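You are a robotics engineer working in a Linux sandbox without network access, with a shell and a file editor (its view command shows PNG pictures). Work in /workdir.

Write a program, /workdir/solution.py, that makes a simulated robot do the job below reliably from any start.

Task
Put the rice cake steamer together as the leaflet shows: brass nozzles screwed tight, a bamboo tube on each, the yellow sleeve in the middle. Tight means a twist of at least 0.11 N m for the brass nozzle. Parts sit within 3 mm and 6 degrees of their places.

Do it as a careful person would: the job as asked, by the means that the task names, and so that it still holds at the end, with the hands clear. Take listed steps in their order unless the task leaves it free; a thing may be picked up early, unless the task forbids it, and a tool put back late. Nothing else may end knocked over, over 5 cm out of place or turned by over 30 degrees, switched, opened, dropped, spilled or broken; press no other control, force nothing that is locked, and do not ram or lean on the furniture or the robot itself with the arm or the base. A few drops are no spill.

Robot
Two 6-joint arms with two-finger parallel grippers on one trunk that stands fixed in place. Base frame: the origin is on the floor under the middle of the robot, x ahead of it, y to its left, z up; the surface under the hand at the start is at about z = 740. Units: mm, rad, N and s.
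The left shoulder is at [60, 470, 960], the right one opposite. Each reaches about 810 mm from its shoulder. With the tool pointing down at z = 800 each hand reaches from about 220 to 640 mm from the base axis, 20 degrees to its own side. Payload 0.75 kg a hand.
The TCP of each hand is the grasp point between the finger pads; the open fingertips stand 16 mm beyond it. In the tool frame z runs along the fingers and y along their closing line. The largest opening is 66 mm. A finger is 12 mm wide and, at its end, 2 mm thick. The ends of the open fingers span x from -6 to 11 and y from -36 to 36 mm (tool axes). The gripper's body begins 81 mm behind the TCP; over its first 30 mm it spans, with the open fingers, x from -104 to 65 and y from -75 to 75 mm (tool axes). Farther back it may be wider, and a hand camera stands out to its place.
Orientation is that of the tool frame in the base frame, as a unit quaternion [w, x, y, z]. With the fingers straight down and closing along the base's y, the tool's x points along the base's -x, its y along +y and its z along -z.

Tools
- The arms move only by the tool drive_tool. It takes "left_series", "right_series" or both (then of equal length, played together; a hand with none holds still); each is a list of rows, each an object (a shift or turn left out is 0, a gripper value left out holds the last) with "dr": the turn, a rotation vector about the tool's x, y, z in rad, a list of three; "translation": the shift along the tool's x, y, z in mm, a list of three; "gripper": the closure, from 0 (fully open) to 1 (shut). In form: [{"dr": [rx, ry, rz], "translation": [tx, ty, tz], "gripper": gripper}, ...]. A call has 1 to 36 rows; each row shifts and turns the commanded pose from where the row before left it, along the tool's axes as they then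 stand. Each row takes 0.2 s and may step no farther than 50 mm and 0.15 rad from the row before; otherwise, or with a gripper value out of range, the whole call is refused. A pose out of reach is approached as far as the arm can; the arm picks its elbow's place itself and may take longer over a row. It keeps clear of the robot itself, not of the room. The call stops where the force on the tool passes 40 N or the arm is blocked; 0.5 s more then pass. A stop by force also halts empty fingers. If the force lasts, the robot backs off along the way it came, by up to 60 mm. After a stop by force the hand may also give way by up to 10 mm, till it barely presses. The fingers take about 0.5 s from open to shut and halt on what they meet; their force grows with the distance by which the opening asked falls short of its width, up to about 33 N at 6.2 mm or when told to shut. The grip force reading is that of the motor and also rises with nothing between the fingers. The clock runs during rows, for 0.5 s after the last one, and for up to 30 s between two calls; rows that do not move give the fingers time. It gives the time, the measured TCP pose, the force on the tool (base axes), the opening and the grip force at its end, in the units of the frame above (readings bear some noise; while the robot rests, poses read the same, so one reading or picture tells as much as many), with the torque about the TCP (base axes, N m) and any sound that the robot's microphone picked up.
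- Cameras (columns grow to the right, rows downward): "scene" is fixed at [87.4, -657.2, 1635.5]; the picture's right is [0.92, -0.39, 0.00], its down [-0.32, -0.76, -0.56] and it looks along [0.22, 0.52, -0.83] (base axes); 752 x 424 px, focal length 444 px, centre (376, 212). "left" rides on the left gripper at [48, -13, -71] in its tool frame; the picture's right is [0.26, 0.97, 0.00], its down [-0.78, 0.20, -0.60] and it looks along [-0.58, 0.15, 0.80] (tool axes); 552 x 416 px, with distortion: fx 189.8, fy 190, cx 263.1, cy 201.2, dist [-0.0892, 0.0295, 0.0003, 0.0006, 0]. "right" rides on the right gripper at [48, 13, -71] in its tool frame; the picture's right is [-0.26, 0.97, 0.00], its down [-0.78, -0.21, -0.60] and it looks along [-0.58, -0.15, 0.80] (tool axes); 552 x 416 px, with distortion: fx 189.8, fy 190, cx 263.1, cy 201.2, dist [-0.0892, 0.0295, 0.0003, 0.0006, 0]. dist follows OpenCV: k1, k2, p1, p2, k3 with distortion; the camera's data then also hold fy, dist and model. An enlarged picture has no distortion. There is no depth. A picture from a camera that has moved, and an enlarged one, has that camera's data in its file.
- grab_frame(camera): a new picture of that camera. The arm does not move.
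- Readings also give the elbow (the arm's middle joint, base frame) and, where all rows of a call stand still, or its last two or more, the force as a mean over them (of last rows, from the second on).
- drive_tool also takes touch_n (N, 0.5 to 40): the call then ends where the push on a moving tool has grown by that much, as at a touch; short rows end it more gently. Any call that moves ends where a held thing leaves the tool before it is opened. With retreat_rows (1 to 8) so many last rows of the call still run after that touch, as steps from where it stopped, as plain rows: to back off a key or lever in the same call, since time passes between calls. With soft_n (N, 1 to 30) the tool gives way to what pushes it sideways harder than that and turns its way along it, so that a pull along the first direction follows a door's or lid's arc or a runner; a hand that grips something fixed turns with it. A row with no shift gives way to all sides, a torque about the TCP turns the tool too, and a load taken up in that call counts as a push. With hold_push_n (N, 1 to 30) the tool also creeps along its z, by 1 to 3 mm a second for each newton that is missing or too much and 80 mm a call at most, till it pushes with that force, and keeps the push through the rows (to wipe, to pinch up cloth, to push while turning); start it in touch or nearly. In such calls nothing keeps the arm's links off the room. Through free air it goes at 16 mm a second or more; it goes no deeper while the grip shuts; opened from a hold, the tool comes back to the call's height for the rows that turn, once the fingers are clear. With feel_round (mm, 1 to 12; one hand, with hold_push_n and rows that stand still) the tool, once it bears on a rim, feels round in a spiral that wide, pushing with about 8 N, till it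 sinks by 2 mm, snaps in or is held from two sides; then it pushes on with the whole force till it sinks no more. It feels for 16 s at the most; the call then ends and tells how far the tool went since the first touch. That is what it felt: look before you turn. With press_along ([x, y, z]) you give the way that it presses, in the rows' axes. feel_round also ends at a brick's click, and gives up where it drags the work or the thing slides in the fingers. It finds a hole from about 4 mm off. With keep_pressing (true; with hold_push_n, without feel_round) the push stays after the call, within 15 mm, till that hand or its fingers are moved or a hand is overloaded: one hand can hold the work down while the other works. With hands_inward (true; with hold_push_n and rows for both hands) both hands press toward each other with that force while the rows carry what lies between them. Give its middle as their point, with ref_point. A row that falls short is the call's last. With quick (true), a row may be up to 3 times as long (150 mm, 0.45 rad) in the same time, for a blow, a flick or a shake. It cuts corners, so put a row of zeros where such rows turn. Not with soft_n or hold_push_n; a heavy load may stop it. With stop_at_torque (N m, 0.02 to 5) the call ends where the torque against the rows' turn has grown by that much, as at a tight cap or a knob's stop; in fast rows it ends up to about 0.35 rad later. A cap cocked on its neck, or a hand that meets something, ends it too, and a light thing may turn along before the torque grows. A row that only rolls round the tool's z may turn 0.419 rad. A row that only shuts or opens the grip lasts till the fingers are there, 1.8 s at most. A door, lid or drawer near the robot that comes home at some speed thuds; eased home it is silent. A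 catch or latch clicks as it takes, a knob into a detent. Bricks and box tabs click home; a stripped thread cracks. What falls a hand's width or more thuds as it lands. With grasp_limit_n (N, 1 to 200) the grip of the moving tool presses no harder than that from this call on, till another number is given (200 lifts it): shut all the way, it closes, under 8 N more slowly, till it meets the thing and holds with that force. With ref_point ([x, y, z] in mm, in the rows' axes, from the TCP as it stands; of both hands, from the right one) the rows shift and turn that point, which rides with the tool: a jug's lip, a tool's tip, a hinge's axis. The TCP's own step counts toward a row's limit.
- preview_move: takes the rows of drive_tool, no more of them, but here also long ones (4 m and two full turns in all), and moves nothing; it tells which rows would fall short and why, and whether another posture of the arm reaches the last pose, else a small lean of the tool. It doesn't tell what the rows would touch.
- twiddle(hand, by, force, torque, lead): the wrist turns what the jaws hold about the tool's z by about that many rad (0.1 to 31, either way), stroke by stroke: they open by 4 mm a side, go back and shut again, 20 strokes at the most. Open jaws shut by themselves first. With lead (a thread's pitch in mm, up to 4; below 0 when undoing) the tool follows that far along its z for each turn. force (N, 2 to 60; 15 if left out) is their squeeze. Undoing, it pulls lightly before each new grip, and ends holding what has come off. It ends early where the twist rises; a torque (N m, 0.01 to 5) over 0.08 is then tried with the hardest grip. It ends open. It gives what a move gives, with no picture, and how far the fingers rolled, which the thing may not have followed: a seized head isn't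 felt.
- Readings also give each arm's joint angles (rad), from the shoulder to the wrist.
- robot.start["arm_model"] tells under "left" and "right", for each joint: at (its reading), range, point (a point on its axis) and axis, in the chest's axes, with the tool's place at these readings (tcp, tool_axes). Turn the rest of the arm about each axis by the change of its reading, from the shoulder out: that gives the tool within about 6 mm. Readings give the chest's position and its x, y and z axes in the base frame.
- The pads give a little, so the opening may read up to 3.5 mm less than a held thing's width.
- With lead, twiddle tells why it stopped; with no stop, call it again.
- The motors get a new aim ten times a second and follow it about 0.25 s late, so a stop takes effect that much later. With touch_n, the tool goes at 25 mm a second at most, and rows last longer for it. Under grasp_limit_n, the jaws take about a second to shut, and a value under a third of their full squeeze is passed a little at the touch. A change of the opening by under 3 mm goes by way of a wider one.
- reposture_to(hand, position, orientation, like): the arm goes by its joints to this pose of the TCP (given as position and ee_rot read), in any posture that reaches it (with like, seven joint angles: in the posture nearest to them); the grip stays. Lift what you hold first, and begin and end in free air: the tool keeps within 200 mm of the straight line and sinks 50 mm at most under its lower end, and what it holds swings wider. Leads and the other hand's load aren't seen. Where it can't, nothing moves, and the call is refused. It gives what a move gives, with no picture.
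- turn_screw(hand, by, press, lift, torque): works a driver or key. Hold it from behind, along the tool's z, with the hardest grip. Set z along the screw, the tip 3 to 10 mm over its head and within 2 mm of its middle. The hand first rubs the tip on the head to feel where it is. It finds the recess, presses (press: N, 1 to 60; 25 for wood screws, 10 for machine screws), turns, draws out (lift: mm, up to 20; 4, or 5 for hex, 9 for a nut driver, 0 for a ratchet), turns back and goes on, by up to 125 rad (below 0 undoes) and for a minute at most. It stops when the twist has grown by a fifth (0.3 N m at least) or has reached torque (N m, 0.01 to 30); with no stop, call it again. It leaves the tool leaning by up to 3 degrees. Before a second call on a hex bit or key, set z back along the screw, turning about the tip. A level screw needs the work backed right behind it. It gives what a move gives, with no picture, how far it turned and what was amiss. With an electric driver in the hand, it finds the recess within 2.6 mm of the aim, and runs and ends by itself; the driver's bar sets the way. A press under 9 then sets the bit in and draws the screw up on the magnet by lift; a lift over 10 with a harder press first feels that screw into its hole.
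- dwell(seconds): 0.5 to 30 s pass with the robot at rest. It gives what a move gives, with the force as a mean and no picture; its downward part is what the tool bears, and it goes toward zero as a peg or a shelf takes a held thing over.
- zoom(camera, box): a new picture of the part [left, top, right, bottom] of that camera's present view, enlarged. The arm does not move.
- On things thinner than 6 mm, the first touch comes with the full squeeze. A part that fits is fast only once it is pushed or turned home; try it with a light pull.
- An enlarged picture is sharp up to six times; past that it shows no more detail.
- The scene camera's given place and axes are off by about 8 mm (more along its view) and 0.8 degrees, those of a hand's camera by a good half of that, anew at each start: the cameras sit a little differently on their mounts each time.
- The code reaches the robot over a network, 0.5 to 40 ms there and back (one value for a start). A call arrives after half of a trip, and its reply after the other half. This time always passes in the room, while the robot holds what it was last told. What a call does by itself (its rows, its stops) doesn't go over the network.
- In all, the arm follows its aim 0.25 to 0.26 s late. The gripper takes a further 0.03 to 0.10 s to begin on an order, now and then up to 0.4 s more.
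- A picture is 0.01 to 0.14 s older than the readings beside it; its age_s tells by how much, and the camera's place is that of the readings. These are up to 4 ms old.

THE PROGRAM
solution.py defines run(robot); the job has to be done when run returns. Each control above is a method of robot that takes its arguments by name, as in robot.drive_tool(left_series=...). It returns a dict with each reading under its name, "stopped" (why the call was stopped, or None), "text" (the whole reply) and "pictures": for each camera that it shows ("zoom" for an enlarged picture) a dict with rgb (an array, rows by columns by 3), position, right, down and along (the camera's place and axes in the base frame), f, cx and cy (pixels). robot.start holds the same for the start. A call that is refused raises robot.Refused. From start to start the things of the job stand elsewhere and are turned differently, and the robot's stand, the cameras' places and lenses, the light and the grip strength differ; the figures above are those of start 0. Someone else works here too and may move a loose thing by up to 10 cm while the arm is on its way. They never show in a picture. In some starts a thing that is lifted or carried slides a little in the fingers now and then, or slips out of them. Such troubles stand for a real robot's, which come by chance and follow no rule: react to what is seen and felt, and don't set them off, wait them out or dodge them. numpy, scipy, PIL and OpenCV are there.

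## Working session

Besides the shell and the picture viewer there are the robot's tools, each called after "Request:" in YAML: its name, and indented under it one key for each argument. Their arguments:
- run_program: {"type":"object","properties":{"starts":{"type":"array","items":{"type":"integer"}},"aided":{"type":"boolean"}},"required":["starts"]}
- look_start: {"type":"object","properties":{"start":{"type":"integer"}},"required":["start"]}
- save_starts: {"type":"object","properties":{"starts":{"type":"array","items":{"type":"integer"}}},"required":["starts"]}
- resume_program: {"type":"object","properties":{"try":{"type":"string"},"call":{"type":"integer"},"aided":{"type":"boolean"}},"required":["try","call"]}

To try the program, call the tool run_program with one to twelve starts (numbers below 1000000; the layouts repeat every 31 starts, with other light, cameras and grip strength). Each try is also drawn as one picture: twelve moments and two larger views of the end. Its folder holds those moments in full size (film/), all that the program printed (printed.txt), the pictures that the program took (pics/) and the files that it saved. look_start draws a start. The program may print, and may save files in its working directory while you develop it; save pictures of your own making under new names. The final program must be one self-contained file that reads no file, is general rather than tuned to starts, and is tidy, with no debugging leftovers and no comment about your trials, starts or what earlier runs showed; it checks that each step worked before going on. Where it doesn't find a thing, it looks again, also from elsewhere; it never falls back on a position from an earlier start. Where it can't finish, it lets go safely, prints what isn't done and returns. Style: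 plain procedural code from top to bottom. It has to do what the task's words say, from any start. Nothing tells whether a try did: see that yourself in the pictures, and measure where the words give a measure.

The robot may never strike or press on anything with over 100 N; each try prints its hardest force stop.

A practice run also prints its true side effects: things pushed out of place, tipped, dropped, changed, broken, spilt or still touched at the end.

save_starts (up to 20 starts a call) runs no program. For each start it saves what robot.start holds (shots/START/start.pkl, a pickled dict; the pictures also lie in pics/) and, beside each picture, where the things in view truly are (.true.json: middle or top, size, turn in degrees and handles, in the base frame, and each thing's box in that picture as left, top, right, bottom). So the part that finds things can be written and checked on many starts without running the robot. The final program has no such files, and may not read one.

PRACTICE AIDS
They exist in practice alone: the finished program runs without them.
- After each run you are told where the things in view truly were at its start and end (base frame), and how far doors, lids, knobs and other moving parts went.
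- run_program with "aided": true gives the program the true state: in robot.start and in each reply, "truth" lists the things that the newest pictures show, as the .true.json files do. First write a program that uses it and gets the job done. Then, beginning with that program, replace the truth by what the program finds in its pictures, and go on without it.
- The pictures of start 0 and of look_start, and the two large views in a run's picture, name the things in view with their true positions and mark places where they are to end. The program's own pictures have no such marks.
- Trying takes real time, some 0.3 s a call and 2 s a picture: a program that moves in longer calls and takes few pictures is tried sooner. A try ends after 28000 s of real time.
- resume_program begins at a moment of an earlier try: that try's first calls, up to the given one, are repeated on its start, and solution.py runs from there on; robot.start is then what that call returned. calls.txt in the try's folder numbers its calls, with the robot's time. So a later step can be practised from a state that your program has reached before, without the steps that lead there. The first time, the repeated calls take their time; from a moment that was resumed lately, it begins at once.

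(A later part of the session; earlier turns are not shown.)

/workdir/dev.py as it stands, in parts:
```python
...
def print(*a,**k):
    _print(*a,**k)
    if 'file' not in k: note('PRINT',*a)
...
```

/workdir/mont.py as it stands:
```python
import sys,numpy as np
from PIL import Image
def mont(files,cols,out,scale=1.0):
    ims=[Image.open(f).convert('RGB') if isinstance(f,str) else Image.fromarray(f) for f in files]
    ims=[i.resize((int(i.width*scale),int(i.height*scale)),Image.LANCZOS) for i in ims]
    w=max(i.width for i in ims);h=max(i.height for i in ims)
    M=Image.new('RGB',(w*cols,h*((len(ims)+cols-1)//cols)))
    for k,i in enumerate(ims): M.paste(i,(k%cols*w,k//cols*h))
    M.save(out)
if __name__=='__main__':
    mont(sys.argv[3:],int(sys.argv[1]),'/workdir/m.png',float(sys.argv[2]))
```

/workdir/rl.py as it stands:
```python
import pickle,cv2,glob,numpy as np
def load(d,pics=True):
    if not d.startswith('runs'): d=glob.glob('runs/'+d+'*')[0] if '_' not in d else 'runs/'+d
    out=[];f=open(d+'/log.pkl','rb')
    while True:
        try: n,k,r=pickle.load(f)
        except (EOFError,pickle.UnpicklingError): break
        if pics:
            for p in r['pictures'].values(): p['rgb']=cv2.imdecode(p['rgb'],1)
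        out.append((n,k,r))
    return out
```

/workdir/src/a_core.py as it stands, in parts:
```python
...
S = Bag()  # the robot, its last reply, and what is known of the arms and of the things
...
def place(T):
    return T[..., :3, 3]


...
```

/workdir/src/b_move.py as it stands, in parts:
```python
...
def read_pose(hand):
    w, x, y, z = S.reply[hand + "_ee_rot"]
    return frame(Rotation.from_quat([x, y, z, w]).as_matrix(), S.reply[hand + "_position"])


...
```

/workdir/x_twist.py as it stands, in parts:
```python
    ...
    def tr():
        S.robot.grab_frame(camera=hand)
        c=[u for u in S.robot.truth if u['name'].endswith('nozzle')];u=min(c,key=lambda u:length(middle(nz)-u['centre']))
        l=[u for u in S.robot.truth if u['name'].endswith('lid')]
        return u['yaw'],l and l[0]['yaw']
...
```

```bash
cd /workdir; for s in 10 4 6 8 9; do echo == $s; grep -E "^[0-9]+ [0-9]+s (free|disc|undo|do) " runs/023_start$s/trace.txt | cut -d' ' -f3- | sed 's/\.0 / /g;s/\.0$//;s/0\.\([0-9]\)/.\1/g' | sed -E 's#(/-?[0-9]+)/(-?[0-9]+|\[\])#\1#g' | cut -c1-520; grep stroke runs/023_start$s/trace.txt | grep -E " (2\.[6-9]|3\.|4\.|5\.)[0-9]* idle" | cut -d' ' -f6- | sed 's/0\.\([0-9]\)/.\1/g;s/  */ /g'; done
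```

```text
== 10
free [ .02  .02  .01  .04  .01 -.05 -.04 -.03 -.05 -.02 -.03] (32.0, -87.0)
disc 39.4 25.7 (32.0, -87.0)
undo -.14/33 -.19/33 -.18/34 -.25/35 -.23/36 -.19/38 -.21/39 -.16/40 -.16/44 -.14/48 -.09/53 -.09/57 -.03/61 -.08/65 -.05/69 -.07/73
do .06/73 .05/71 .05/70 .07/68 .05/67 .06/65 .05/64 .06/63 .10/61 .08/60 .05/58 .06/57 .08/56 .08/54 .09/53 .10/52 .13/50 .16/49 .13/48 .15/46 .15/45 .16/44 .21/43 .15/41 .23/40 .16/40 .20/40 .12/40 .11/40 .07/40 -.01/40 -.01/40 .13/40 .19/40 .24/39 .17/37 .25/37 .25/35 .20/33 .26/32 .29/32 .45/32
right 3.05 idle .04 [ .03 .02 -.03 -.01 -.02 .01 .01 .02 .05 .14 .23] [-.5 -.1 .8] 17.0 24.6
right 3.05 idle .05 [ .02 -0. .01 .05 -.01 0. .01 .02 .06 .12 .19] [ 0. -.2 -.8] 16.7 25.0
left 3.09 idle .05 [ .04 .01 .01 .05 0. .02 -.01 -0. .05 .09 .16 .16] [ .9 1.1 -1.4] 17.2 25.0
== 4
free [ .03  .01 -.03  .02  .02 -.06 -0.   -.01 -.06 -.03 -.06] (77.0, -81.0)
disc 38 3.5 (77.0, -81.0)
undo -.16/77 -.19/78 -.20/79 -.20/80 -.18/82 -.20/83 -.16/84 -.15/85 -.13/89 -.11/94 -.12/97 -.08/102 -.06/106 -.07/110 -.08/114 -.05/118
do .02/117 -.00/116 .00/114 .03/113 .05/112 .06/110 .05/109 .06/108 .06/106 .06/105 .03/103 .07/102 .05/101 .06/100 .07/99 .12/97 .11/96 .11/95 .13/94 .10/92 .07/92 .15/92 .17/90 .12/89 .14/88 .24/87 .19/86 .17/85 .21/83 .22/82 .23/81 .21/80 .24/80 .35/79 .24/77 .33/77 .40/77
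right 3.14 idle .02 [.01 .05 .01 .08 .05 .06 .02 .04 .08 .16 .11 .15 .23] [ 1.3 -.1 .4] 17.0 31.4
right 3.05 idle .02 [ .02 .03 .02 .02 .02 .01 -.01 .01 .03 .11 .19] [ .3 -.4 -.3] 16.3 31.3
left 3.09 idle .01 [.04 .06 .04 .03 .02 .02 .04 .01 .08 .04 .17 .2 ] [ .3 1.6 -.2] 16.6 31.0
== 6
free [ .01  .03  .01 -0.    .03 -.02 -.01 -.03  .02 -.03 -.04] (55.0, 9.0)
disc 37.3 25.3 (55.0, 9.0)
undo -.10/55 -.17/56 -.17/57 -.21/58 -.18/59 -.21/60 -.15/62 -.18/63 -.17/67 -.13/71 -.11/75 -.07/79 -.03/84 -.05/88 -.05/92 -.03/96
do .07/95 .10/94 .05/92 .11/91 .05/89 .09/88 .10/87 .06/85 .10/84 .07/82 .07/81 .09/79 .11/78 .11/77 .15/76 .15/74 .14/73 .12/71 .18/70 .19/69 .20/67 .20/66 .20/65 .22/64 .19/62 .22/61 .22/59 .22/58 .22/56 .23/55 .32/55 .37/54
right 3.14 idle .04 [.05 .04 .06 .03 .01 .04 .04 .02 .05 .1 .02 .13 .17] [-1.6 .7 -1.9] 17.1 24.8
left 3.31 idle .07 [-.01 -.02 -.02 -.03 -.01 -.04 -.01 -.06 0. .05 -.05 .14 .12 -0. .15 .01 .18] [-2.3 -1.5 -1.7] 16.7 24.9
left 3.05 idle .06 [-.03 .04 .03 .02 .02 .01 -.01 -.04 .05 .17 .18] [ 1.5 1. -1.1] 17.4 25.2
== 8
free [ 0.    .06 -.02  .07 -.01 -.02 -.05 -.04 -.03 -.01 -.03] (159.0, -61.0)
disc 37.5 33.4 (159.0, -61.0)
undo -.07/159 -.07/159 -.14/159 -.20/160 -.23/160 -.18/161 -.22/162 -.18/163 -.19/167 -.16/172 -.14/176 -.12/180 -.07/-176 -.05/-172 -.02/-167 -.07/-164
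do .03/-164 .04/-166 .10/-167 .04/-169 .05/-170 .03/-172 .09/-173 .05/-174 .06/-176 .07/-177 .05/-178 .06/-180 .11/179 .13/178 .13/176 .14/175 .16/174 .13/172 .18/171 .19/170 .15/168 .16/167 .19/165 .23/164 .25/163 .22/161 .14/159 .25/159 .41/159
right 3.09 idle .04 [-.05 -.02 -.01 -.02 .02 -.02 -.03 0. .11 .13 .01 .19] [ 3. -1.4 -1.1] 16.6 32.8
right 3.05 idle .06 [ .01 .01 0. 0. -.01 -.02 -.01 -.04 .07 .12 .2 ] [ 1. .1 -.7] 16.7 32.7
left 3.09 idle .04 [-0. .01 0. .04 0. .06 .02 .03 .06 .15 0. .22] [-.8 -.2 -.5] 16.4 33.1
== 9
free [ 0.   -0.   -.01 -.01  .01 -.02 -.05 -.06 -.08 -.02 -.05] (-99.0, -69.0)
disc 37.3 33.3 (-99.0, -69.0)
undo -.10/-98 -.19/-98 -.21/-97 -.22/-96 -.21/-95 -.19/-94 -.20/-93 -.26/-92 -.19/-88 -.14/-83 -.10/-79 -.14/-75 -.08/-71 -.08/-67 -.07/-63 -.06/-59
do .03/-59 .05/-61 .00/-62 .02/-64 .03/-65 .01/-67 .05/-68 .03/-69 .04/-71 .07/-72 .05/-74 .06/-75 .06/-76 .08/-78 .12/-79 .12/-80 .08/-82 .15/-83 .15/-84 .14/-86 .15/-87 .18/-88 .14/-90 .19/-91 .17/-93 .15/-94 .18/-95 .19/-97 .18/-98 .24/-99 .32/-99 .36/-99
right 3.14 idle .02 [ 0. 0. -.01 .03 .01 0. .02 .05 .04 .17 -.02 .17 .16] [ 1.1 -.5 1.3] 17.4 33.1
left 3.14 idle .01 [.04 .07 .07 .06 .04 .06 .06 .06 .07 .14 .06 .16 .2 ] [-.5 -3.7 -.8] 17.3 32.8
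left 3.05 idle .09 [ 0. -.01 -.01 -0. -.02 -.06 -.02 -.02 -.02 .13 .2 ] [ .3 .5 -.6] 16.5 33.3
```

```bash
cd /workdir; cat > tr.sh <<'E'
# tr.sh run_start from to : compact trace
awk -v a=$2 -v b=$3 '$1>=a && $1<=b' runs/$1/trace.txt | grep -vE "stroke|gripped True| (free|disc|undo|do) |^[0-9]+ [0-9]+s     " | sed -E 's/^([0-9]+) [0-9]+s +/\1 /; s/(brass|bamboo) //g; s/ +/ /g; s/\[ /[/g; s/ \]/]/g; s/z\[-?0\. -?0\.\] //g; s/(yaw-?[0-9]+)\.[0-9]/\1/g; s/, /,/g; s/ cpu [0-9]+//; s/putting the //' | cut -c1-170
E
grep -n "PRINT" runs/023_start10/trace.txt | cut -c1-60 | head -9; sh tr.sh 023_start10 63 125; echo ...; sh tr.sh 023_start10 850 960; python - <<'E'
from rl import load
L=load('023_start10',False)
for i,(n,k,r) in enumerate(L):
    if 'out of reach' in r.get('text',''):
        t=r['text'];print(i,r['right_position'],r['right_joint angles'],[l for l in t.split('\n') if 'reach' in l],len(k['right_series']))
E
```

```text
123:805 905s PRINT While putting the sleeves on: the right a
153:915 1068s PRINT While putting the sleeves on: the right 
176:994 1189s PRINT While putting the sleeves on: the right 
207:1108 1351s PRINT While putting the sleeves on: the right
231:1186 1469s PRINT While putting the sleeves on: the right
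255:1264 1586s PRINT While putting the sleeves on: the right
279:1341 1700s PRINT While putting the sleeves on: the right
304:1429 1823s PRINT While putting the tubes on: the brass n
321:1505 1933s PRINT While checking the steamer: the boiler 
63 SURVEY 0 [[-0.3,-0.3,0.2,-0.7,0.1,-0.3],[-0.1,-0.1,-0.3,1.7,-1.1,-1.4]]
63 STEP lid on 
63 grasp left lid lean 20 cost 1.5 [433. 299.3 750.] yaw80 to [442.8 -36.2 797.] yaw94
67 meas lid [433. 299.4 750.6] z[0.1 -0.] yaw81 d [0. 0.1 0.6] 0.70 TRUE [432,296,764] -100 T0
77 meas boiler [445. -37.5 740.6] yaw94 d [2.2 -1.3 0.6] 0.67 TRUE [441,-40,772] -86 T0
81 meas lid [446.7 -39. 823.2] z[0.8 0.5] yaw94 d [-0.1 0.8 0.5] 0.73 TRUE [443,-43,835] -86 T1
93 lowered 11.7 in 10 [-0.5 -1.3 11.7] [-6.6,8.5,-1.1]
97 meas boiler [445. -37.5 741.2] yaw94 d [-0.1 -0. 0.6] 0.68 TRUE [441,-40,772] -86 T0
101 meas lid [445.5 -37.9 820.] z[0.2 0.5] yaw94 d [0.4 -0.1 -0.3] 0.73 TRUE [441,-42,832] -86 T0
115 lowered 1.4 in 14 [-0.5 -1.4 1.4] [-2.9,4.6,10.7]
117 STEP checking the steamer lid 1.9
121 meas lid [444.6 -36. 800.4] z[0.9 -0.1] yaw94 d [-1.7 1.8 0.7] 0.57 TRUE [442,-41,811] -86 T0
121 meas boiler [445. -36.8 740.] yaw94 d [0.4 -0.8 0.] 0.86 TRUE [441,-41,772] -86 T0
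121 STEP nozzles on lid 0.0
121 grasp right nozzle lean 10 cost 0.6 [331.1 23.1 740.] yaw20 to [449.9 -105.8 813.5] yaw0
...
870 SURVEY 1 [[-0.3,-0.3,0.2,-0.7,0.1,-0.3],[-0.1,-0.1,-0.3,1.7,-1.1,-1.4]]
870 STEP checking the steamer lid 2.4
874 meas lid [445.2 -35.5 797.3] z[-0.5 1.3] yaw92 d [0.5 0. 2.] 0.58 TRUE [441,-40,811] -88 T0
874 meas boiler [444.7 -35.7 740.] yaw92 d [-0.5 -0.2 -0.] 0.74 TRUE [441,-39,772] -87 T0
874 meas tube [445.7 -36.5 821.8] z[1. 0.4] yaw92 d [0.5 -1. 0.8] 0.48 TRUE [442,-40,875] 94 T0
874 meas tube [442.7 35.1 822.4] z[-0.6 0.2] yaw92 d [0.7 0.7 1.4] 0.59 TRUE [439,30,875] -131 T0
874 meas tube [448.4 -105.2 821.3] z[0.4 -0.1] yaw92 d [0. 0.2 0.3] 0.46 TRUE [445,-110,875] 168 T0
874 STEP sleeves on lid 0.0
874 grasp right green sleeve lean 60 cost 1.1 [448.1 -106.1 822.4] z[0.5 0.5] yaw125 to [448.4 -105.4 821.] yaw120
880 meas green sleeve [447.7 -106.7 821.5] z[0.5 0.5] yaw125 d [-0.4 -0.6 -0.9] 0.74 TRUE [445,-110,848] 104 T0
888 meas green sleeve [449.7 -104. 950.4] z[-1.4 -0.] yaw119 d [0.2 0.7 -0.] 0.81 TRUE [446,-109,977] 98 T1
888 meas tube [447.8 -106.2 822.6] z[0.4 -0.7] yaw92 d [-0.6 -1. 1.4] 0.66 TRUE [444,-110,875] 162 T0
902 lowered -0.7 in 13 [0.6 0.1 -0.7] [-8.4,-3.7,4.4]
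906 meas green sleeve [447.2 -106.3 821.4] z[-0.2 0.1] yaw119 d [-0.2 -0.4 -0.3] 0.77 TRUE [444,-110,848] 98 T0
906 STEP sleeves on lid 0.0
906 grasp right red sleeve lean 50 cost 1.3 [266.7 -238. 750.] yaw-40 to [442. 34.4 821.] yaw0
912 meas red sleeve [265.9 -238.5 750.4] yaw-40 d [-0.8 -0.4 0.4] 0.70 TRUE [262,-241,777] 123 T0
915 PRINT While sleeves on: the right arm fell short. Looking again.
805 [266.3, -237.7, 807.2] [1.323, 0.51, 0.0, 2.129, -0.88, 1.185, 2.642] ["right hand out of reach, approached as far as the arm can: row 1 (row 1: the arm would meet the robot's body; short by 8.0 mm and 0.017 rad)"] 2
915 [268.8, -240.6, 805.9] [1.316, 0.511, 0.0, 2.14, -0.899, 1.176, 2.662] ["right hand out of reach, approached as far as the arm can: row 5 (row 5: the arm would meet the robot's body; short by 3.0 mm and 0.0 rad)"] 7
994 [269.9, -243.2, 804.3] [1.309, 0.511, 0.0, 2.149, -0.902, 1.164, 2.674] ["right hand out of reach, approached as far as the arm can: row 1 (row 1: the arm would meet the robot's body; short by 9.0 mm and 0.0 rad)"] 2
1108 [266.7, -238.2, 806.7] [1.323, 0.515, 0.0, 2.131, -0.888, 1.187, 2.644] ["right hand out of reach, approached as far as the arm can: row 1 (row 1: the arm would meet the robot's body; short by 8.0 mm and 0.017 rad)"] 2
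1186 [270.2, -241.6, 804.0] [1.311, 0.511, 0.0, 2.147, -0.904, 1.164, 2.67] ["right hand out of reach, approached as far as the arm can: row 1 (row 1: the arm would meet the robot's body; short by 9.0 mm and 0.0 rad)"] 2
1264 [264.2, -238.3, 809.3] [1.328, 0.501, 0.0, 2.135, -0.876, 1.189, 2.649] ["right hand out of reach, approached as far as the arm can: row 1 (row 1: the arm would meet the robot's body; short by 9.0 mm and 0.0 rad)"] 2
1341 [269.7, -242.9, 804.6] [1.309, 0.513, 0.0, 2.142, -0.895, 1.173, 2.667] ["right hand out of reach, approached as far as the arm can: row 5 (row 5: the arm would meet the robot's body; short by 4.0 mm and 0.0 rad)"] 7
```

```bash
cd /workdir; sh tr.sh 023_start0 63 330 | grep -v STEP; echo =====1; sh tr.sh 023_start1 140 520 | grep -vE "STEP|meas nozzle" | head -40
```

```text
63 SURVEY 0 [[0.4,-0.3,0.1,0.4,-1.4,1.2],[0.2,-0.0,-0.2,-1.9,1.4,3.5]]
63 grasp right tube lean 35 cost 1.3 [351. -232.8 740.] yaw120 to [465. -375. 750.] yaw90
68 meas tube [351.6 -233.6 742.] yaw120 d [0.6 -0.7 2.] 0.66 TRUE [352,-229,795] 83 T0
76 meas tube [467.2 -373.1 765.7] z[-0.3 -0.4] yaw89 d [0.5 1.3 0.6] 0.79 TRUE [469,-368,818] 53 T0
85 lowered 2.2 in 8 [0.4 -1. 2.2] [-6.8,-1.9,15.6]
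89 meas tube [465.4 -374.5 752.4] yaw0 d [-0.6 0.1 2.4] 0.63 TRUE [467,-370,805] 53 T0
89 grasp right boiler lean 0 cost 0.0 [482.6 -123.9 740.] yaw87 to 
94 meas boiler [483.1 -123.2 739.4] yaw87 d [0.5 0.7 -0.6] 0.78 TRUE [482,-120,772] -92 T0
111 meas boiler [377.1 -94.5 738.2] yaw30 d [-0.2 -0.4 -1.8] 0.74 TRUE [376,-90,772] -150 T0
111 grasp left nozzle lean 0 cost 9.5 [325.7 240.5 750.] yaw-90 to [542.5 -21.7 752.8] z[-12.1 33.1] yaw-70
117 meas nozzle [326.9 240.1 750.4] yaw-90 d [1.1 -0.3 0.4] 0.85 TRUE [323,243,767] -180 T0
130 meas nozzle [543.2 -21.9 767.5] z[-12.4 33.1] yaw-70 d [1.1 0.5 0.] 0.87 TRUE [537,-7,780] -160 T38
137 lowered -0.2 in 7 [0.6 0.3 -0.2] [1.9,-0.4,1.9]
141 meas nozzle [543.8 -25.7 740.7] yaw0 d [3. -9.2 0.7] 0.84 TRUE [542,-21,757] -159 T0
141 grasp right nozzle lean 10 cost 2.8 [314.3 52. 750.] yaw60 to [435. -225. 740.5] yaw30
148 meas nozzle [314.6 51.8 751.4] yaw60 d [0.3 -0.2 1.4] 0.89 TRUE [313,54,767] -86 T0
156 meas nozzle [436.6 -223. 759.] z[-0.3 -0.2] yaw30 d [0.9 0.3 0.7] 0.86 TRUE [436,-219,775] -115 T0
166 lowered 1.1 in 9 [2.5 0.1 1.1] [-1.2,-0.2,13.5]
170 meas nozzle [437.2 -223.5 741.2] yaw-0 d [0.1 0.2 1.2] 0.87 TRUE [437,-220,757] -116 T0
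170 grasp right tube lean 35 cost 1.1 [583.9 -72.7 740.] yaw60 to [540. -195. 740.] yaw70
176 meas tube [583. -73.4 742.1] yaw60 d [-0.8 -0.7 2.1] 0.65 TRUE [584,-67,795] -109 T0
185 meas tube [541.6 -195.5 760.1] z[0.5 2.4] yaw69 d [-0.3 -0. 0.5] 0.63 TRUE [543,-189,813] -99 T1
194 lowered 1.9 in 8 [2.9 -2.8 1.9] [6.0,1.3,7.1]
198 meas tube [543.2 -192.9 743.] yaw0 d [-0.3 0.5 3.] 0.67 TRUE [545,-188,795] -99 T0
198 grasp right nozzle lean 20 cost 6.3 [543.8 -25.7 740.7] yaw41 to [345. -285. 740.5] yaw160
204 meas nozzle [542.8 -25.1 742.] yaw41 d [-1.1 0.6 1.3] 0.89 TRUE [542,-21,757] -159 T0
220 meas nozzle [350.6 -284.2 754.8] z[-1.1 -0.3] yaw159 d [1.9 -0.4 -0.2] 0.87 TRUE [352,-281,771] -41 T1
227 lowered 0.7 in 6 [0.5 0. 0.7] [-6.6,-1.9,17.3]
231 meas nozzle [346.2 -282.1 741.3] yaw-0 d [1.7 2.7 1.3] 0.87 TRUE [348,-279,757] -40 T0
231 grasp left nozzle lean 0 cost 9.7 [335.6 347.2 740.] yaw-60 to [558.6 -36.2 752.8] z[-17.6 30.5] yaw-60
238 meas nozzle [336.8 347.3 740.4] yaw-60 d [1.2 0.1 0.4] 0.85 TRUE [332,350,757] 132 T0
248 meas nozzle [560.5 -37.1 770.3] z[-18. 30.7] yaw-60 d [0.7 0.4 0.8] 0.85 TRUE [553,-23,783] 134 T38
254 lowered 0.6 in 5 [0.8 1.4 0.6] [-5.5,5.3,1.4]
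258 meas nozzle [565.3 -43.1 740.9] yaw0 d [8.5 -12.7 0.9] 0.86 TRUE [563,-38,757] 134 T0
258 grasp right nozzle lean 30 cost 11.8 [565.3 -43.1 740.9] yaw60 to [465. -480. 750.5] yaw50
265 meas nozzle [563.9 -42.5 742.2] yaw60 d [-1.5 0.6 1.3] 0.88 TRUE [563,-38,757] 134 T0
275 meas nozzle [465.3 -478.6 767.6] z[-0.6 -0.5] yaw50 d [0.4 -0.2 0.8] 0.83 TRUE [467,-475,783] 124 T1
285 lowered 0.9 in 10 [1.5 -0.9 0.9] [-2.2,1.6,12.6]
289 meas nozzle [466.2 -479.1 751.7] yaw-0 d [-0.4 0.3 1.7] 0.78 TRUE [468,-476,767] 123 T0
289 grasp right tube lean 35 cost 2.5 [543.2 -192.9 743.] yaw65 to [555. -30. 740.] yaw60
295 meas tube [542.7 -193.9 743.5] yaw65 d [-0.5 -1.1 0.5] 0.72 TRUE [545,-188,795] -99 T0
308 meas tube [557.7 -29.6 754.7] z[-1.1 0.1] yaw60 d [1.6 -0.4 -0.9] 0.77 TRUE [557,-23,807] -105 T1
315 lowered 2.7 in 6 [2.4 -0.6 2.7] [7.9,6.2,3.3]
319 meas tube [555.9 -28.3 742.3] yaw0 d [-0.8 0. 2.3] 0.66 TRUE [557,-22,795] -105 T0
319 grasp right tube lean 35 cost 1.2 [555.9 -28.3 742.3] yaw27 to [540. -165. 740.] yaw0
325 meas tube [555.4 -27.5 743.4] yaw27 d [-0.4 0.8 1.1] 0.68 TRUE [557,-22,795] -105 T0
=====1
144 meas lid [376.5 19.5 799.6] z[0.4 0.2] yaw79 d [0.1 -0.1 0.2] 0.75 TRUE [375,19,811] -100 T0
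154 lowered -0.2 in 9 [0.1 1.2 -0.2] [-1.0,1.4,2.6]
367 grasp left nozzle lean 0 cost 0.3 [312.9 265.1 740.] yaw20 to [372.9 21.2 813.5] yaw0
382 meas lid [375.1 18.7 799.5] z[-0.2 0.3] yaw78 d [2.2 -2.5 2.5] 0.74 TRUE [373,19,811] -101 T0
394 lowered -0.5 in 10 [-0.1 0.8 -0.5] [-1.5,3.5,2.4]
494 grasp right red sleeve lean 40 cost 1.4 [440.9 -153.5 750.] yaw140 to [495. -285. 750.] yaw140
501 meas red sleeve [440.1 -154. 751.] yaw140 d [-0.8 -0.6 1.] 0.73 TRUE [439,-155,777] -91 T0
509 meas red sleeve [495.2 -284. 769.2] z[-1.3 1.9] yaw140 d [-0.4 0.3 1.3] 0.80 TRUE [494,-286,795] -90 T0
519 lowered 1.1 in 9 [-0.6 -0.1 1.1] [3.9,-1.0,12.7]
```

```bash
cd /workdir; sh tr.sh 023_start1 520 700 | grep -vE "STEP|meas nozzle" | head -30; echo; sh tr.sh 023_start1 1400 5000 | grep -E "grasp|PRINT|SURVEY|meas (lid|boiler)" | cut -c1-130 | awk 'NR<8 || /PRINT/' | head -30; grep -A12 "SURVEY 0" runs/023_start1/trace.txt | cut -c1-90
```

```text
523 meas red sleeve [496. -286. 752.1] yaw-0 d [0.4 -0.7 2.1] 0.74 TRUE [495,-287,777] -90 T0
523 grasp right tube lean 45 cost 2.3 [592. -112. 740.] yaw10 to [570. 15. 740.] yaw40
529 meas tube [591.8 -111.3 741.7] yaw10 d [-0.2 0.7 1.7] 0.67 TRUE [591,-113,795] -98 T0
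540 meas tube [569.8 17. 754.6] z[-1. -0.6] yaw39 d [0.7 1.2 0.9] 0.86 TRUE [568,15,807] -68 T0
550 lowered 2.2 in 9 [2.5 0.1 2.2] [-4.3,-4.9,7.8]
554 meas tube [570.7 16.7 741.3] yaw-0 d [-1.1 0. 1.3] 0.71 TRUE [570,15,795] -68 T0
554 grasp left tube lean 35 cost 1.6 [570.7 16.7 741.3] yaw-36 to [570. 135. 740.] yaw-20
561 meas tube [571.2 17.3 742.3] yaw-36 d [0.5 0.6 1.] 0.64 TRUE [570,15,795] -68 T0
571 meas tube [572.7 132.5 760.5] z[-1.9 1.] yaw-20 d [3.6 -1.3 0.6] 0.73 TRUE [571,132,813] -56 T1
580 lowered 2.5 in 7 [2.8 -0.2 2.5] [1.3,-0.3,9.6]
584 meas tube [571.6 134.1 742.7] yaw0 d [-0.9 0.2 2.7] 0.68 TRUE [571,133,795] -55 T0
584 grasp left tube lean 35 cost 1.6 [571.6 134.1 742.7] yaw-20 to [570. 15. 740.] yaw-40
590 meas tube [570.9 134.2 743.3] yaw-20 d [-0.7 0.1 0.6] 0.72 TRUE [571,133,795] -55 T0
601 meas tube [572.5 13.7 755.2] z[-0.8 0.6] yaw-40 d [0.8 -0.6 0.1] 0.80 TRUE [570,13,806] -75 T1
611 lowered 3.6 in 9 [2.4 0.3 3.6] [1.0,-0.5,9.6]
616 meas tube [572.2 13.8 763.9] z[-0.5 0.3] yaw-40 d [-0.3 0.4 -0.] 0.79 TRUE [571,12,815] -75 T0
626 lowered 3.7 in 9 [0.8 -0.4 3.7] [-3.8,2.5,5.9]
631 meas tube [571.4 12.4 762.8] z[-0.5 0.7] yaw-39 d [-0.4 -0.1 0.3] 0.80 TRUE [570,11,814] -75 T0
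641 lowered 3.9 in 9 [1.9 0. 3.9] [-7.4,7.6,8.1]
646 meas tube [573.6 16.8 764.2] z[-0.5 -0.3] yaw-40 d [-0.2 0.4 -0.2] 0.80 TRUE [572,15,816] -76 T1
656 lowered 3.5 in 9 [1.7 -0.5 3.5] [-0.6,0.1,9.5]
660 meas tube [571.6 16.2 742.1] yaw0 d [-0.1 0.7 2.1] 0.66 TRUE [570,14,795] -75 T0
660 grasp left tube lean 35 cost 1.6 [571.6 16.2 742.1] yaw-42 to [570. 135. 740.] yaw-20
666 meas tube [571. 16.2 743.6] yaw-42 d [-0.6 -0. 1.5] 0.69 TRUE [570,14,795] -75 T0
677 meas tube [570.6 134.3 759.] z[-0.6 0.2] yaw-20 d [0.3 0.2 -0.6] 0.82 TRUE [570,133,811] -53 T0
689 lowered 3.1 in 9 [2.1 -2.2 3.1] [1.1,-0.7,11.2]
693 meas tube [570.2 132.7 741.7] yaw0 d [-0.9 0.5 1.7] 0.62 TRUE [570,131,795] -53 T0
693 grasp left tube lean 35 cost 1.7 [570.2 132.7 741.7] yaw-11 to [570. 15. 740.] yaw-40
699 meas tube [570.5 132.1 742.9] yaw-11 d [0.3 -0.5 1.2] 0.70 TRUE [570,131,795] -53 T0

1492 PRINT While nozzles on: the tube doesn't go down into its place. Looking again.
1567 SURVEY 2 [[-0.2,-0.3,0.2,0.1,-0.3,-1.2],[-1.0,-0.2,-0.2,2.6,0.1,0.8]]
1571 meas lid [373.5 21.1 797.6] z[-0.1 -0.1] yaw79 d [-0.6 0.9 1.3] 0.72 TRUE [372,19,811] -101 T0
1571 meas boiler [373.9 22.3 740.] yaw79 d [0.4 1.2 -0.] 0.75 TRUE [372,20,772] 79 T0
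1571 grasp left tube lean 35 cost 1.6 [575.2 132.1 740.] yaw-20 to [570. 15. 740.] yaw-40
1633 grasp left tube lean 35 cost 1.7 [570.1 13.3 742.3] yaw-43 to [570. 135. 740.] yaw-50
1663 grasp left tube lean 35 cost 1.6 [571.5 133.3 741.8] yaw-17 to [570. 15. 740.] yaw-40
2699 PRINT While nozzles on: the tube doesn't go down into its place. Looking again.
3384 PRINT While nozzles on: the tube doesn't go down into its place. Looking again.
3800 PRINT While nozzles on: the tube doesn't go down into its place. Looking again.
3879 PRINT While nozzles on: the boiler isn't found. Looking again.
3953 PRINT While lid on: the boiler isn't seen where it should be. Looking again.
4029 PRINT While lid on: the boiler isn't found. Looking again.
4104 PRINT While lid on: the boiler isn't seen where it should be. Looking again.
4198 PRINT While lid on: the lid isn't seen where it should be. Looking again.
4213 PRINT Not done: lid on,and what follows it in the leaflet.
4213 PRINT time 4716 MB 249
63 80s SURVEY 0 [[-0.2, -0.3, 0.2, 0.1, -0.3, -1.2], [-1.0, -0.2, -0.2, 2.6, 0.1, 0.8]]
63 80s     boiler None [474.4  27.3 740. ] z[0. 0.] yaw171.9
63 80s     lid None [504.3 327.8 750. ] z[0. 0.] yaw86.6
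63 80s     red sleeve None [ 440.9 -153.5  750. ] z[0. 0.] yaw0.0
63 80s     green sleeve None [ 330.2 -206.4  740. ] z[0. 0.] yaw0.0
63 80s     yellow sleeve None [ 529.2 -406.7  740. ] z[0. 0.] yaw-0.0
63 80s     bamboo tube None [ 592. -112.  740.] z[0. 0.] yaw-0.0
63 80s     bamboo tube None [ 389.6 -286.7  750. ] z[0. 0.] yaw-0.0
63 80s     bamboo tube None [ 524.6 -139.1  754.9] z[-23.   52.5] yaw112.0
63 80s     brass nozzle None [337.  466.6 746. ] z[-19.5   2.2] yaw180.0
63 80s     brass nozzle None [312.9 265.1 740. ] z[0. 0.] yaw-0.0
63 80s     brass nozzle None [310.  190.1 740. ] z[0. 0.] yaw45.1
63 80s STEP drawing the boiler within reach cpu 33 
```

```bash
cd /workdir; cat > t_calls.py <<'E'
import sys
exec(open('off.py').read())
L=load(sys.argv[1],False);a,b=int(sys.argv[2]),int(sys.argv[3])
for i in range(a,b+1):
    n,k,r=L[i]
    if n!='drive_tool': print(i,n);continue
    h='left' if 'left_series' in k else 'right';S.reply=r;T=read_pose(h)
    d=sum(np.array(x.get('translation',[0,0,0])) for x in k[h+'_series'])
    g=[x['gripper'] for x in k[h+'_series'] if 'gripper' in x]
    print(i,h[0],len(k[h+'_series']),'cmd',(T[:3,:3]@d).round(1),'at',place(T).round(1),'F',r[h+'_wrist_force'],'w',r[h+'_opening'],np.round(g,2) if g else '',r['stopped'] or '')
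E
python t_calls.py 023_start10 81 93;  sh tr.sh 023_start5 63 1000 | grep -vE "STEP|meas (nozzle|tube)" | cut -c1-140 | head -50
```

```text
81 zoom
82 l 2 cmd [-1.5 -0.4  7.4] at [390.6 -40.4 842.8] F [5.9, -7.9, -3.4] w 7.6  
83 l 2 cmd [-1.9 -1.  -8.9] at [388.7 -41.8 845.8] F [-6.3, 9.5, -1.2] w 7.6  
84 l 2 cmd [ 3.5 -0.3 -7.5] at [389.5 -43.  838.8] F [-6.5, 7.8, -1.7] w 7.6  
85 l 2 cmd [ 1.2 -0.   9.1] at [391.1 -44.5 835.2] F [7.1, -9.4, -3.5] w 7.6  
86 l 2 cmd [-0.9  2.3  1.6] at [389.5 -41.6 832.7] F [8.1, -10.9, -4.9] w 7.6  
87 l 2 cmd [ 1.4 -2.6  6.7] at [389.3 -40.8 833.9] F [0.7, -0.1, -6.1] w 7.6  
88 l 2 cmd [-0.7  0.2 -9.1] at [391.2 -42.9 840.2] F [-5.6, 6.4, -3.6] w 7.6  
89 l 2 cmd [-1.   1.9 -4.7] at [392.  -43.4 839.4] F [0.5, -1.0, -1.8] w 7.6  
90 l 2 cmd [-1.7 -2.7 13. ] at [388.8 -42.4 837.8] F [8.4, -10.2, -5.2] w 7.6  
91 l 2 cmd [  2.4   1.5 -13.1] at [389.3 -42.9 837.8] F [-5.5, 6.9, -1.6] w 7.6  
92 l 2 cmd [ 0.7  0.3 -2.4] at [390.4 -42.3 837.9] F [-4.5, 6.1, -2.7] w 7.6  
93 l 2 cmd [-0.5 -1.  -2.5] at [391.6 -42.7 837.7] F [-6.6, 8.5, -1.1] w 7.6  
63 SURVEY 0 [[1.3,-0.1,0.1,-2.7,-0.0,1.9],[1.4,0.1,-0.1,-4.6,1.2,1.5]]
63 grasp right tube lean 35 cost 1.7 [447.2 26.2 740.] yaw10 to [465. -195. 750.] yaw-60
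88 lowered 1.8 in 10 [0.1 2.3 1.8] [4.8,5.8,8.9]
92 grasp left nozzle lean 0 cost 2.3 [388.9 49. 740.] yaw-110 to [375. 330. 750.5] yaw-80
120 lowered 0.7 in 10 [1.3 2. 0.7] [0.2,1.4,14.2]
124 grasp left boiler lean 24 cost 3.2 [566. 12.3 740.] yaw92 to 
129 meas boiler [565.2 11.4 742.1] yaw91 d [-0.8 -0.9 2.1] 0.66 TRUE [568,14,772] -88 T0
143 meas boiler [390.7 29.8 742.8] yaw100 d [-0. 1.4 2.8] 0.68 TRUE [395,31,772] -79 T0
143 grasp left lid lean 0 cost 0.4 [514.3 408.2 750.] yaw90 to [390.7 29.8 799.8] yaw100
147 meas lid [515.1 408.6 750.9] z[-0. 0.1] yaw89 d [0.8 0.4 0.9] 0.79 TRUE [516,410,764] -90 T0
160 meas boiler [390.8 29.8 741.6] yaw101 d [0.1 0. -1.2] 0.71 TRUE [395,31,772] -79 T0
164 meas lid [392.3 26.1 823.1] z[-0.1 0.2] yaw101 d [0.4 -1. -0.5] 0.78 TRUE [396,27,834] -78 T0
179 lowered 2.1 in 12 [-0.9 -0.6 2.1] [-2.4,5.6,12.3]
185 meas lid [390.2 31. 801.4] z[0.6 0.2] yaw101 d [-1.4 1.9 0.8] 0.61 TRUE [395,31,811] -79 T0
185 meas boiler [392.1 31.8 740.] yaw101 d [2. 0.8 0.] 0.87 TRUE [395,31,772] -79 T0
185 grasp left lid lean 0 cost 0.0 [390.2 31. 801.4] z[0.6 0.2] yaw101 to [392.1 31.8 797.] yaw101
189 meas lid [391.3 29.6 801.1] z[0.2 0.5] yaw100 d [1.2 -1.4 -0.3] 0.73 TRUE [395,31,811] -79 T0
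200 meas boiler [390.7 29.8 741.1] yaw100 d [-1.4 -2. 1.1] 0.72 TRUE [395,31,772] -79 T0
204 meas lid [391.8 27.5 823.2] z[-0. 0.2] yaw101 d [0.2 -0.3 0.4] 0.75 TRUE [395,29,834] -78 T0
215 lowered 6.4 in 10 [0.4 -1.2 6.4] [-3.5,4.6,-1.5]
219 meas boiler [390.5 29.8 741.3] yaw100 d [-0.2 0. 0.1] 0.75 TRUE [395,31,772] -79 T0
223 meas lid [392.3 27.5 820.9] z[0.1 0.2] yaw100 d [-0.1 0.2 -0.1] 0.75 TRUE [396,29,831] -79 T0
233 lowered 12.4 in 9 [-1.8 0.2 12.4] [1.1,-2.2,-1.4]
237 meas boiler [390.9 29.6 741.3] yaw100 d [0.3 -0.2 0.1] 0.74 TRUE [395,31,772] -79 T0
241 meas lid [391.6 27.4 823.2] z[-0.1 0.7] yaw101 d [0. 0. -0.2] 0.77 TRUE [395,29,834] -78 T0
248 lowered 2.5 in 7 [-0.7 -1.2 2.5] [0.3,-0.1,12.6]
254 meas lid [390.8 29.3 801.5] z[0.6 0.2] yaw101 d [-1.9 2.1 0.7] 0.60 TRUE [396,29,811] -78 T0
254 meas boiler [392.5 29.8 740.] yaw101 d [1.7 0.5 0.] 0.84 TRUE [395,30,772] -78 T0
254 grasp left lid lean 0 cost 0.0 [390.8 29.3 801.5] z[0.6 0.2] yaw101 to [392.5 29.8 797.] yaw101
258 meas lid [392.3 27.9 801.2] z[0.3 0.4] yaw101 d [1.4 -1.4 -0.2] 0.74 TRUE [396,29,811] -78 T0
266 meas boiler [392.1 29.5 739.9] yaw101 d [-0.5 -0.3 -0.1] 0.64 TRUE [395,30,772] -78 T0
270 meas lid [393.3 29.5 817.9] z[0.1 -0.5] yaw101 d [0.3 -0.8 -0.6] 0.74 TRUE [397,31,828] -78 T1
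281 lowered 4.5 in 11 [-1.3 0.5 4.5] [-2.4,3.3,4.7]
285 meas boiler [390.7 29. 741.3] yaw101 d [-1.4 -0.6 1.5] 0.74 TRUE [395,31,772] -78 T0
289 meas lid [391.6 25.4 822.8] z[0.2 0.7] yaw100 d [-0.3 0. -0.4] 0.77 TRUE [395,27,833] -79 T1
304 lowered 2.6 in 12 [-0.8 0.1 2.6] [2.6,-3.8,11.9]
310 meas lid [389.8 30.8 801.9] z[0.6 0.1] yaw101 d [-0.9 2.7 1.] 0.64 TRUE [394,30,811] -78 T0
310 meas boiler [391.1 30.2 740.] yaw101 d [1.4 -0.6 0.] 0.91 TRUE [395,31,772] -78 T0
310 grasp left lid lean 0 cost 0.0 [389.8 30.8 801.9] z[0.6 0.1] yaw101 to [391.1 30.2 797.] yaw101
314 meas lid [390.7 28.7 801.] z[0.1 0.5] yaw100 d [0.9 -2.1 -0.9] 0.69 TRUE [394,30,811] -78 T0
323 meas boiler [389.8 30.3 741.3] yaw100 d [-1.3 0.2 1.3] 0.74 TRUE [394,32,772] -79 T0
327 meas lid [390.9 27.6 823.2] z[-0.2 0.4] yaw101 d [-0.1 -0.2 -0.4] 0.76 TRUE [395,29,834] -78 T0
340 lowered 2.5 in 12 [-1. -0.5 2.5] [-0.4,0.1,9.9]
346 meas lid [389.6 31. 801.2] z[0.6 0.3] yaw101 d [-0.9 1.5 0.4] 0.60 TRUE [394,31,811] -79 T0
346 meas boiler [391.6 31.8 740.] yaw101 d [2. 0.7 0.] 0.86 TRUE [394,32,772] -79 T0
346 grasp left lid lean 0 cost 0.0 [389.6 31. 801.2] z[0.6 0.3] yaw101 to [391.6 31.8 797.] yaw101
350 meas lid [390.8 29.9 800.9] z[0.2 0.5] yaw100 d [1.3 -1.1 -0.2] 0.74 TRUE [394,31,811] -79 T0
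362 meas boiler [389.7 30.3 741.5] yaw100 d [-1.9 -1.4 1.5] 0.74 TRUE [394,32,772] -79 T0
366 meas lid [391. 28.1 822.9] z[-0.4 0.7] yaw100 d [0.1 0. -1.2] 0.76 TRUE [394,29,833] -79 T1
373 lowered 2.5 in 6 [-0.9 -0.9 2.5] [2.8,-2.2,10.3]
```

```bash
cd /workdir; ls; wc -l src/*.py dev.py; cat build.sh; df -h /workdir | tail -1; free -m; nproc; ls runs
```

```text
a.txt
b.txt
build.sh
col.pkl
dev.py
dims.py
e1.py
e2.py
ed.py
exp.py
jba.py
m.png
m0.png
m1.png
mont.py
off.py
old
par.sh
par2.sh
pics
rl.py
runs
shots
solution.py
src
start0
sv0.pkl
sv1.pkl
sv11.pkl
sv14.pkl
sv15.pkl
sv2.pkl
sv4.pkl
sv5.pkl
sv6.pkl
sv7.pkl
sv8.pkl
sv9.pkl
t_cal.py
t_calls.py
t_col.py
t_d.py
t_find.py
t_foot.py
t_lay.py
t_lidhist.py
t_lv.py
t_n.py
t_plan.py
t_tab.py
tr.sh
w0.pkl
w1.pkl
w11.pkl
w14.pkl
w15.pkl
w2.pkl
w4.pkl
w5.pkl
w6.pkl
w7.pkl
w8.pkl
w9.pkl
x_twist.py
xlib.py
  136 src/a_core.py
  125 src/b_move.py
  210 src/c_see.py
  196 src/d_calib.py
  130 src/e_parts.py
  276 src/f_find.py
  109 src/g_room.py
  243 src/h_plan.py
  239 src/i_act.py
  190 src/j_main.py
   83 dev.py
 1937 total
cd /workdir; cat src/*.py dev.py > solution.py
if [ -n "$1" ]; then sed -i "s/^RESUME=None/RESUME=('$1',$2)/" solution.py; fi
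python -m pyflakes solution.py 2>/dev/null | head
/dev/vda        252G  3.5G   78G   5% /
               total        used        free      shared  buff/cache   available
Mem:            3984         327        3280          13         607        3657
Swap:              0           0           0
2
002_start0
003_start0
004_start0
004_start10
005_start0
006_start1
007_start13
007_start3
007_start4
007_start6
007_start8
007_start9
008_start2
009_start2
010_start2
011_start2
012_start2
013_start2
014_start2
015_start2
016_start2
017_start2
018_start2
019_start2
020_start0
020_start1
020_start11
020_start14
020_start15
020_start2
020_start4
020_start5
020_start6
020_start7
020_start8
020_start9
021_start10
021_start2
021_start3
022_start2
023_start0
023_start1
023_start10
023_start4
023_start5
023_start6
023_start8
023_start9
```

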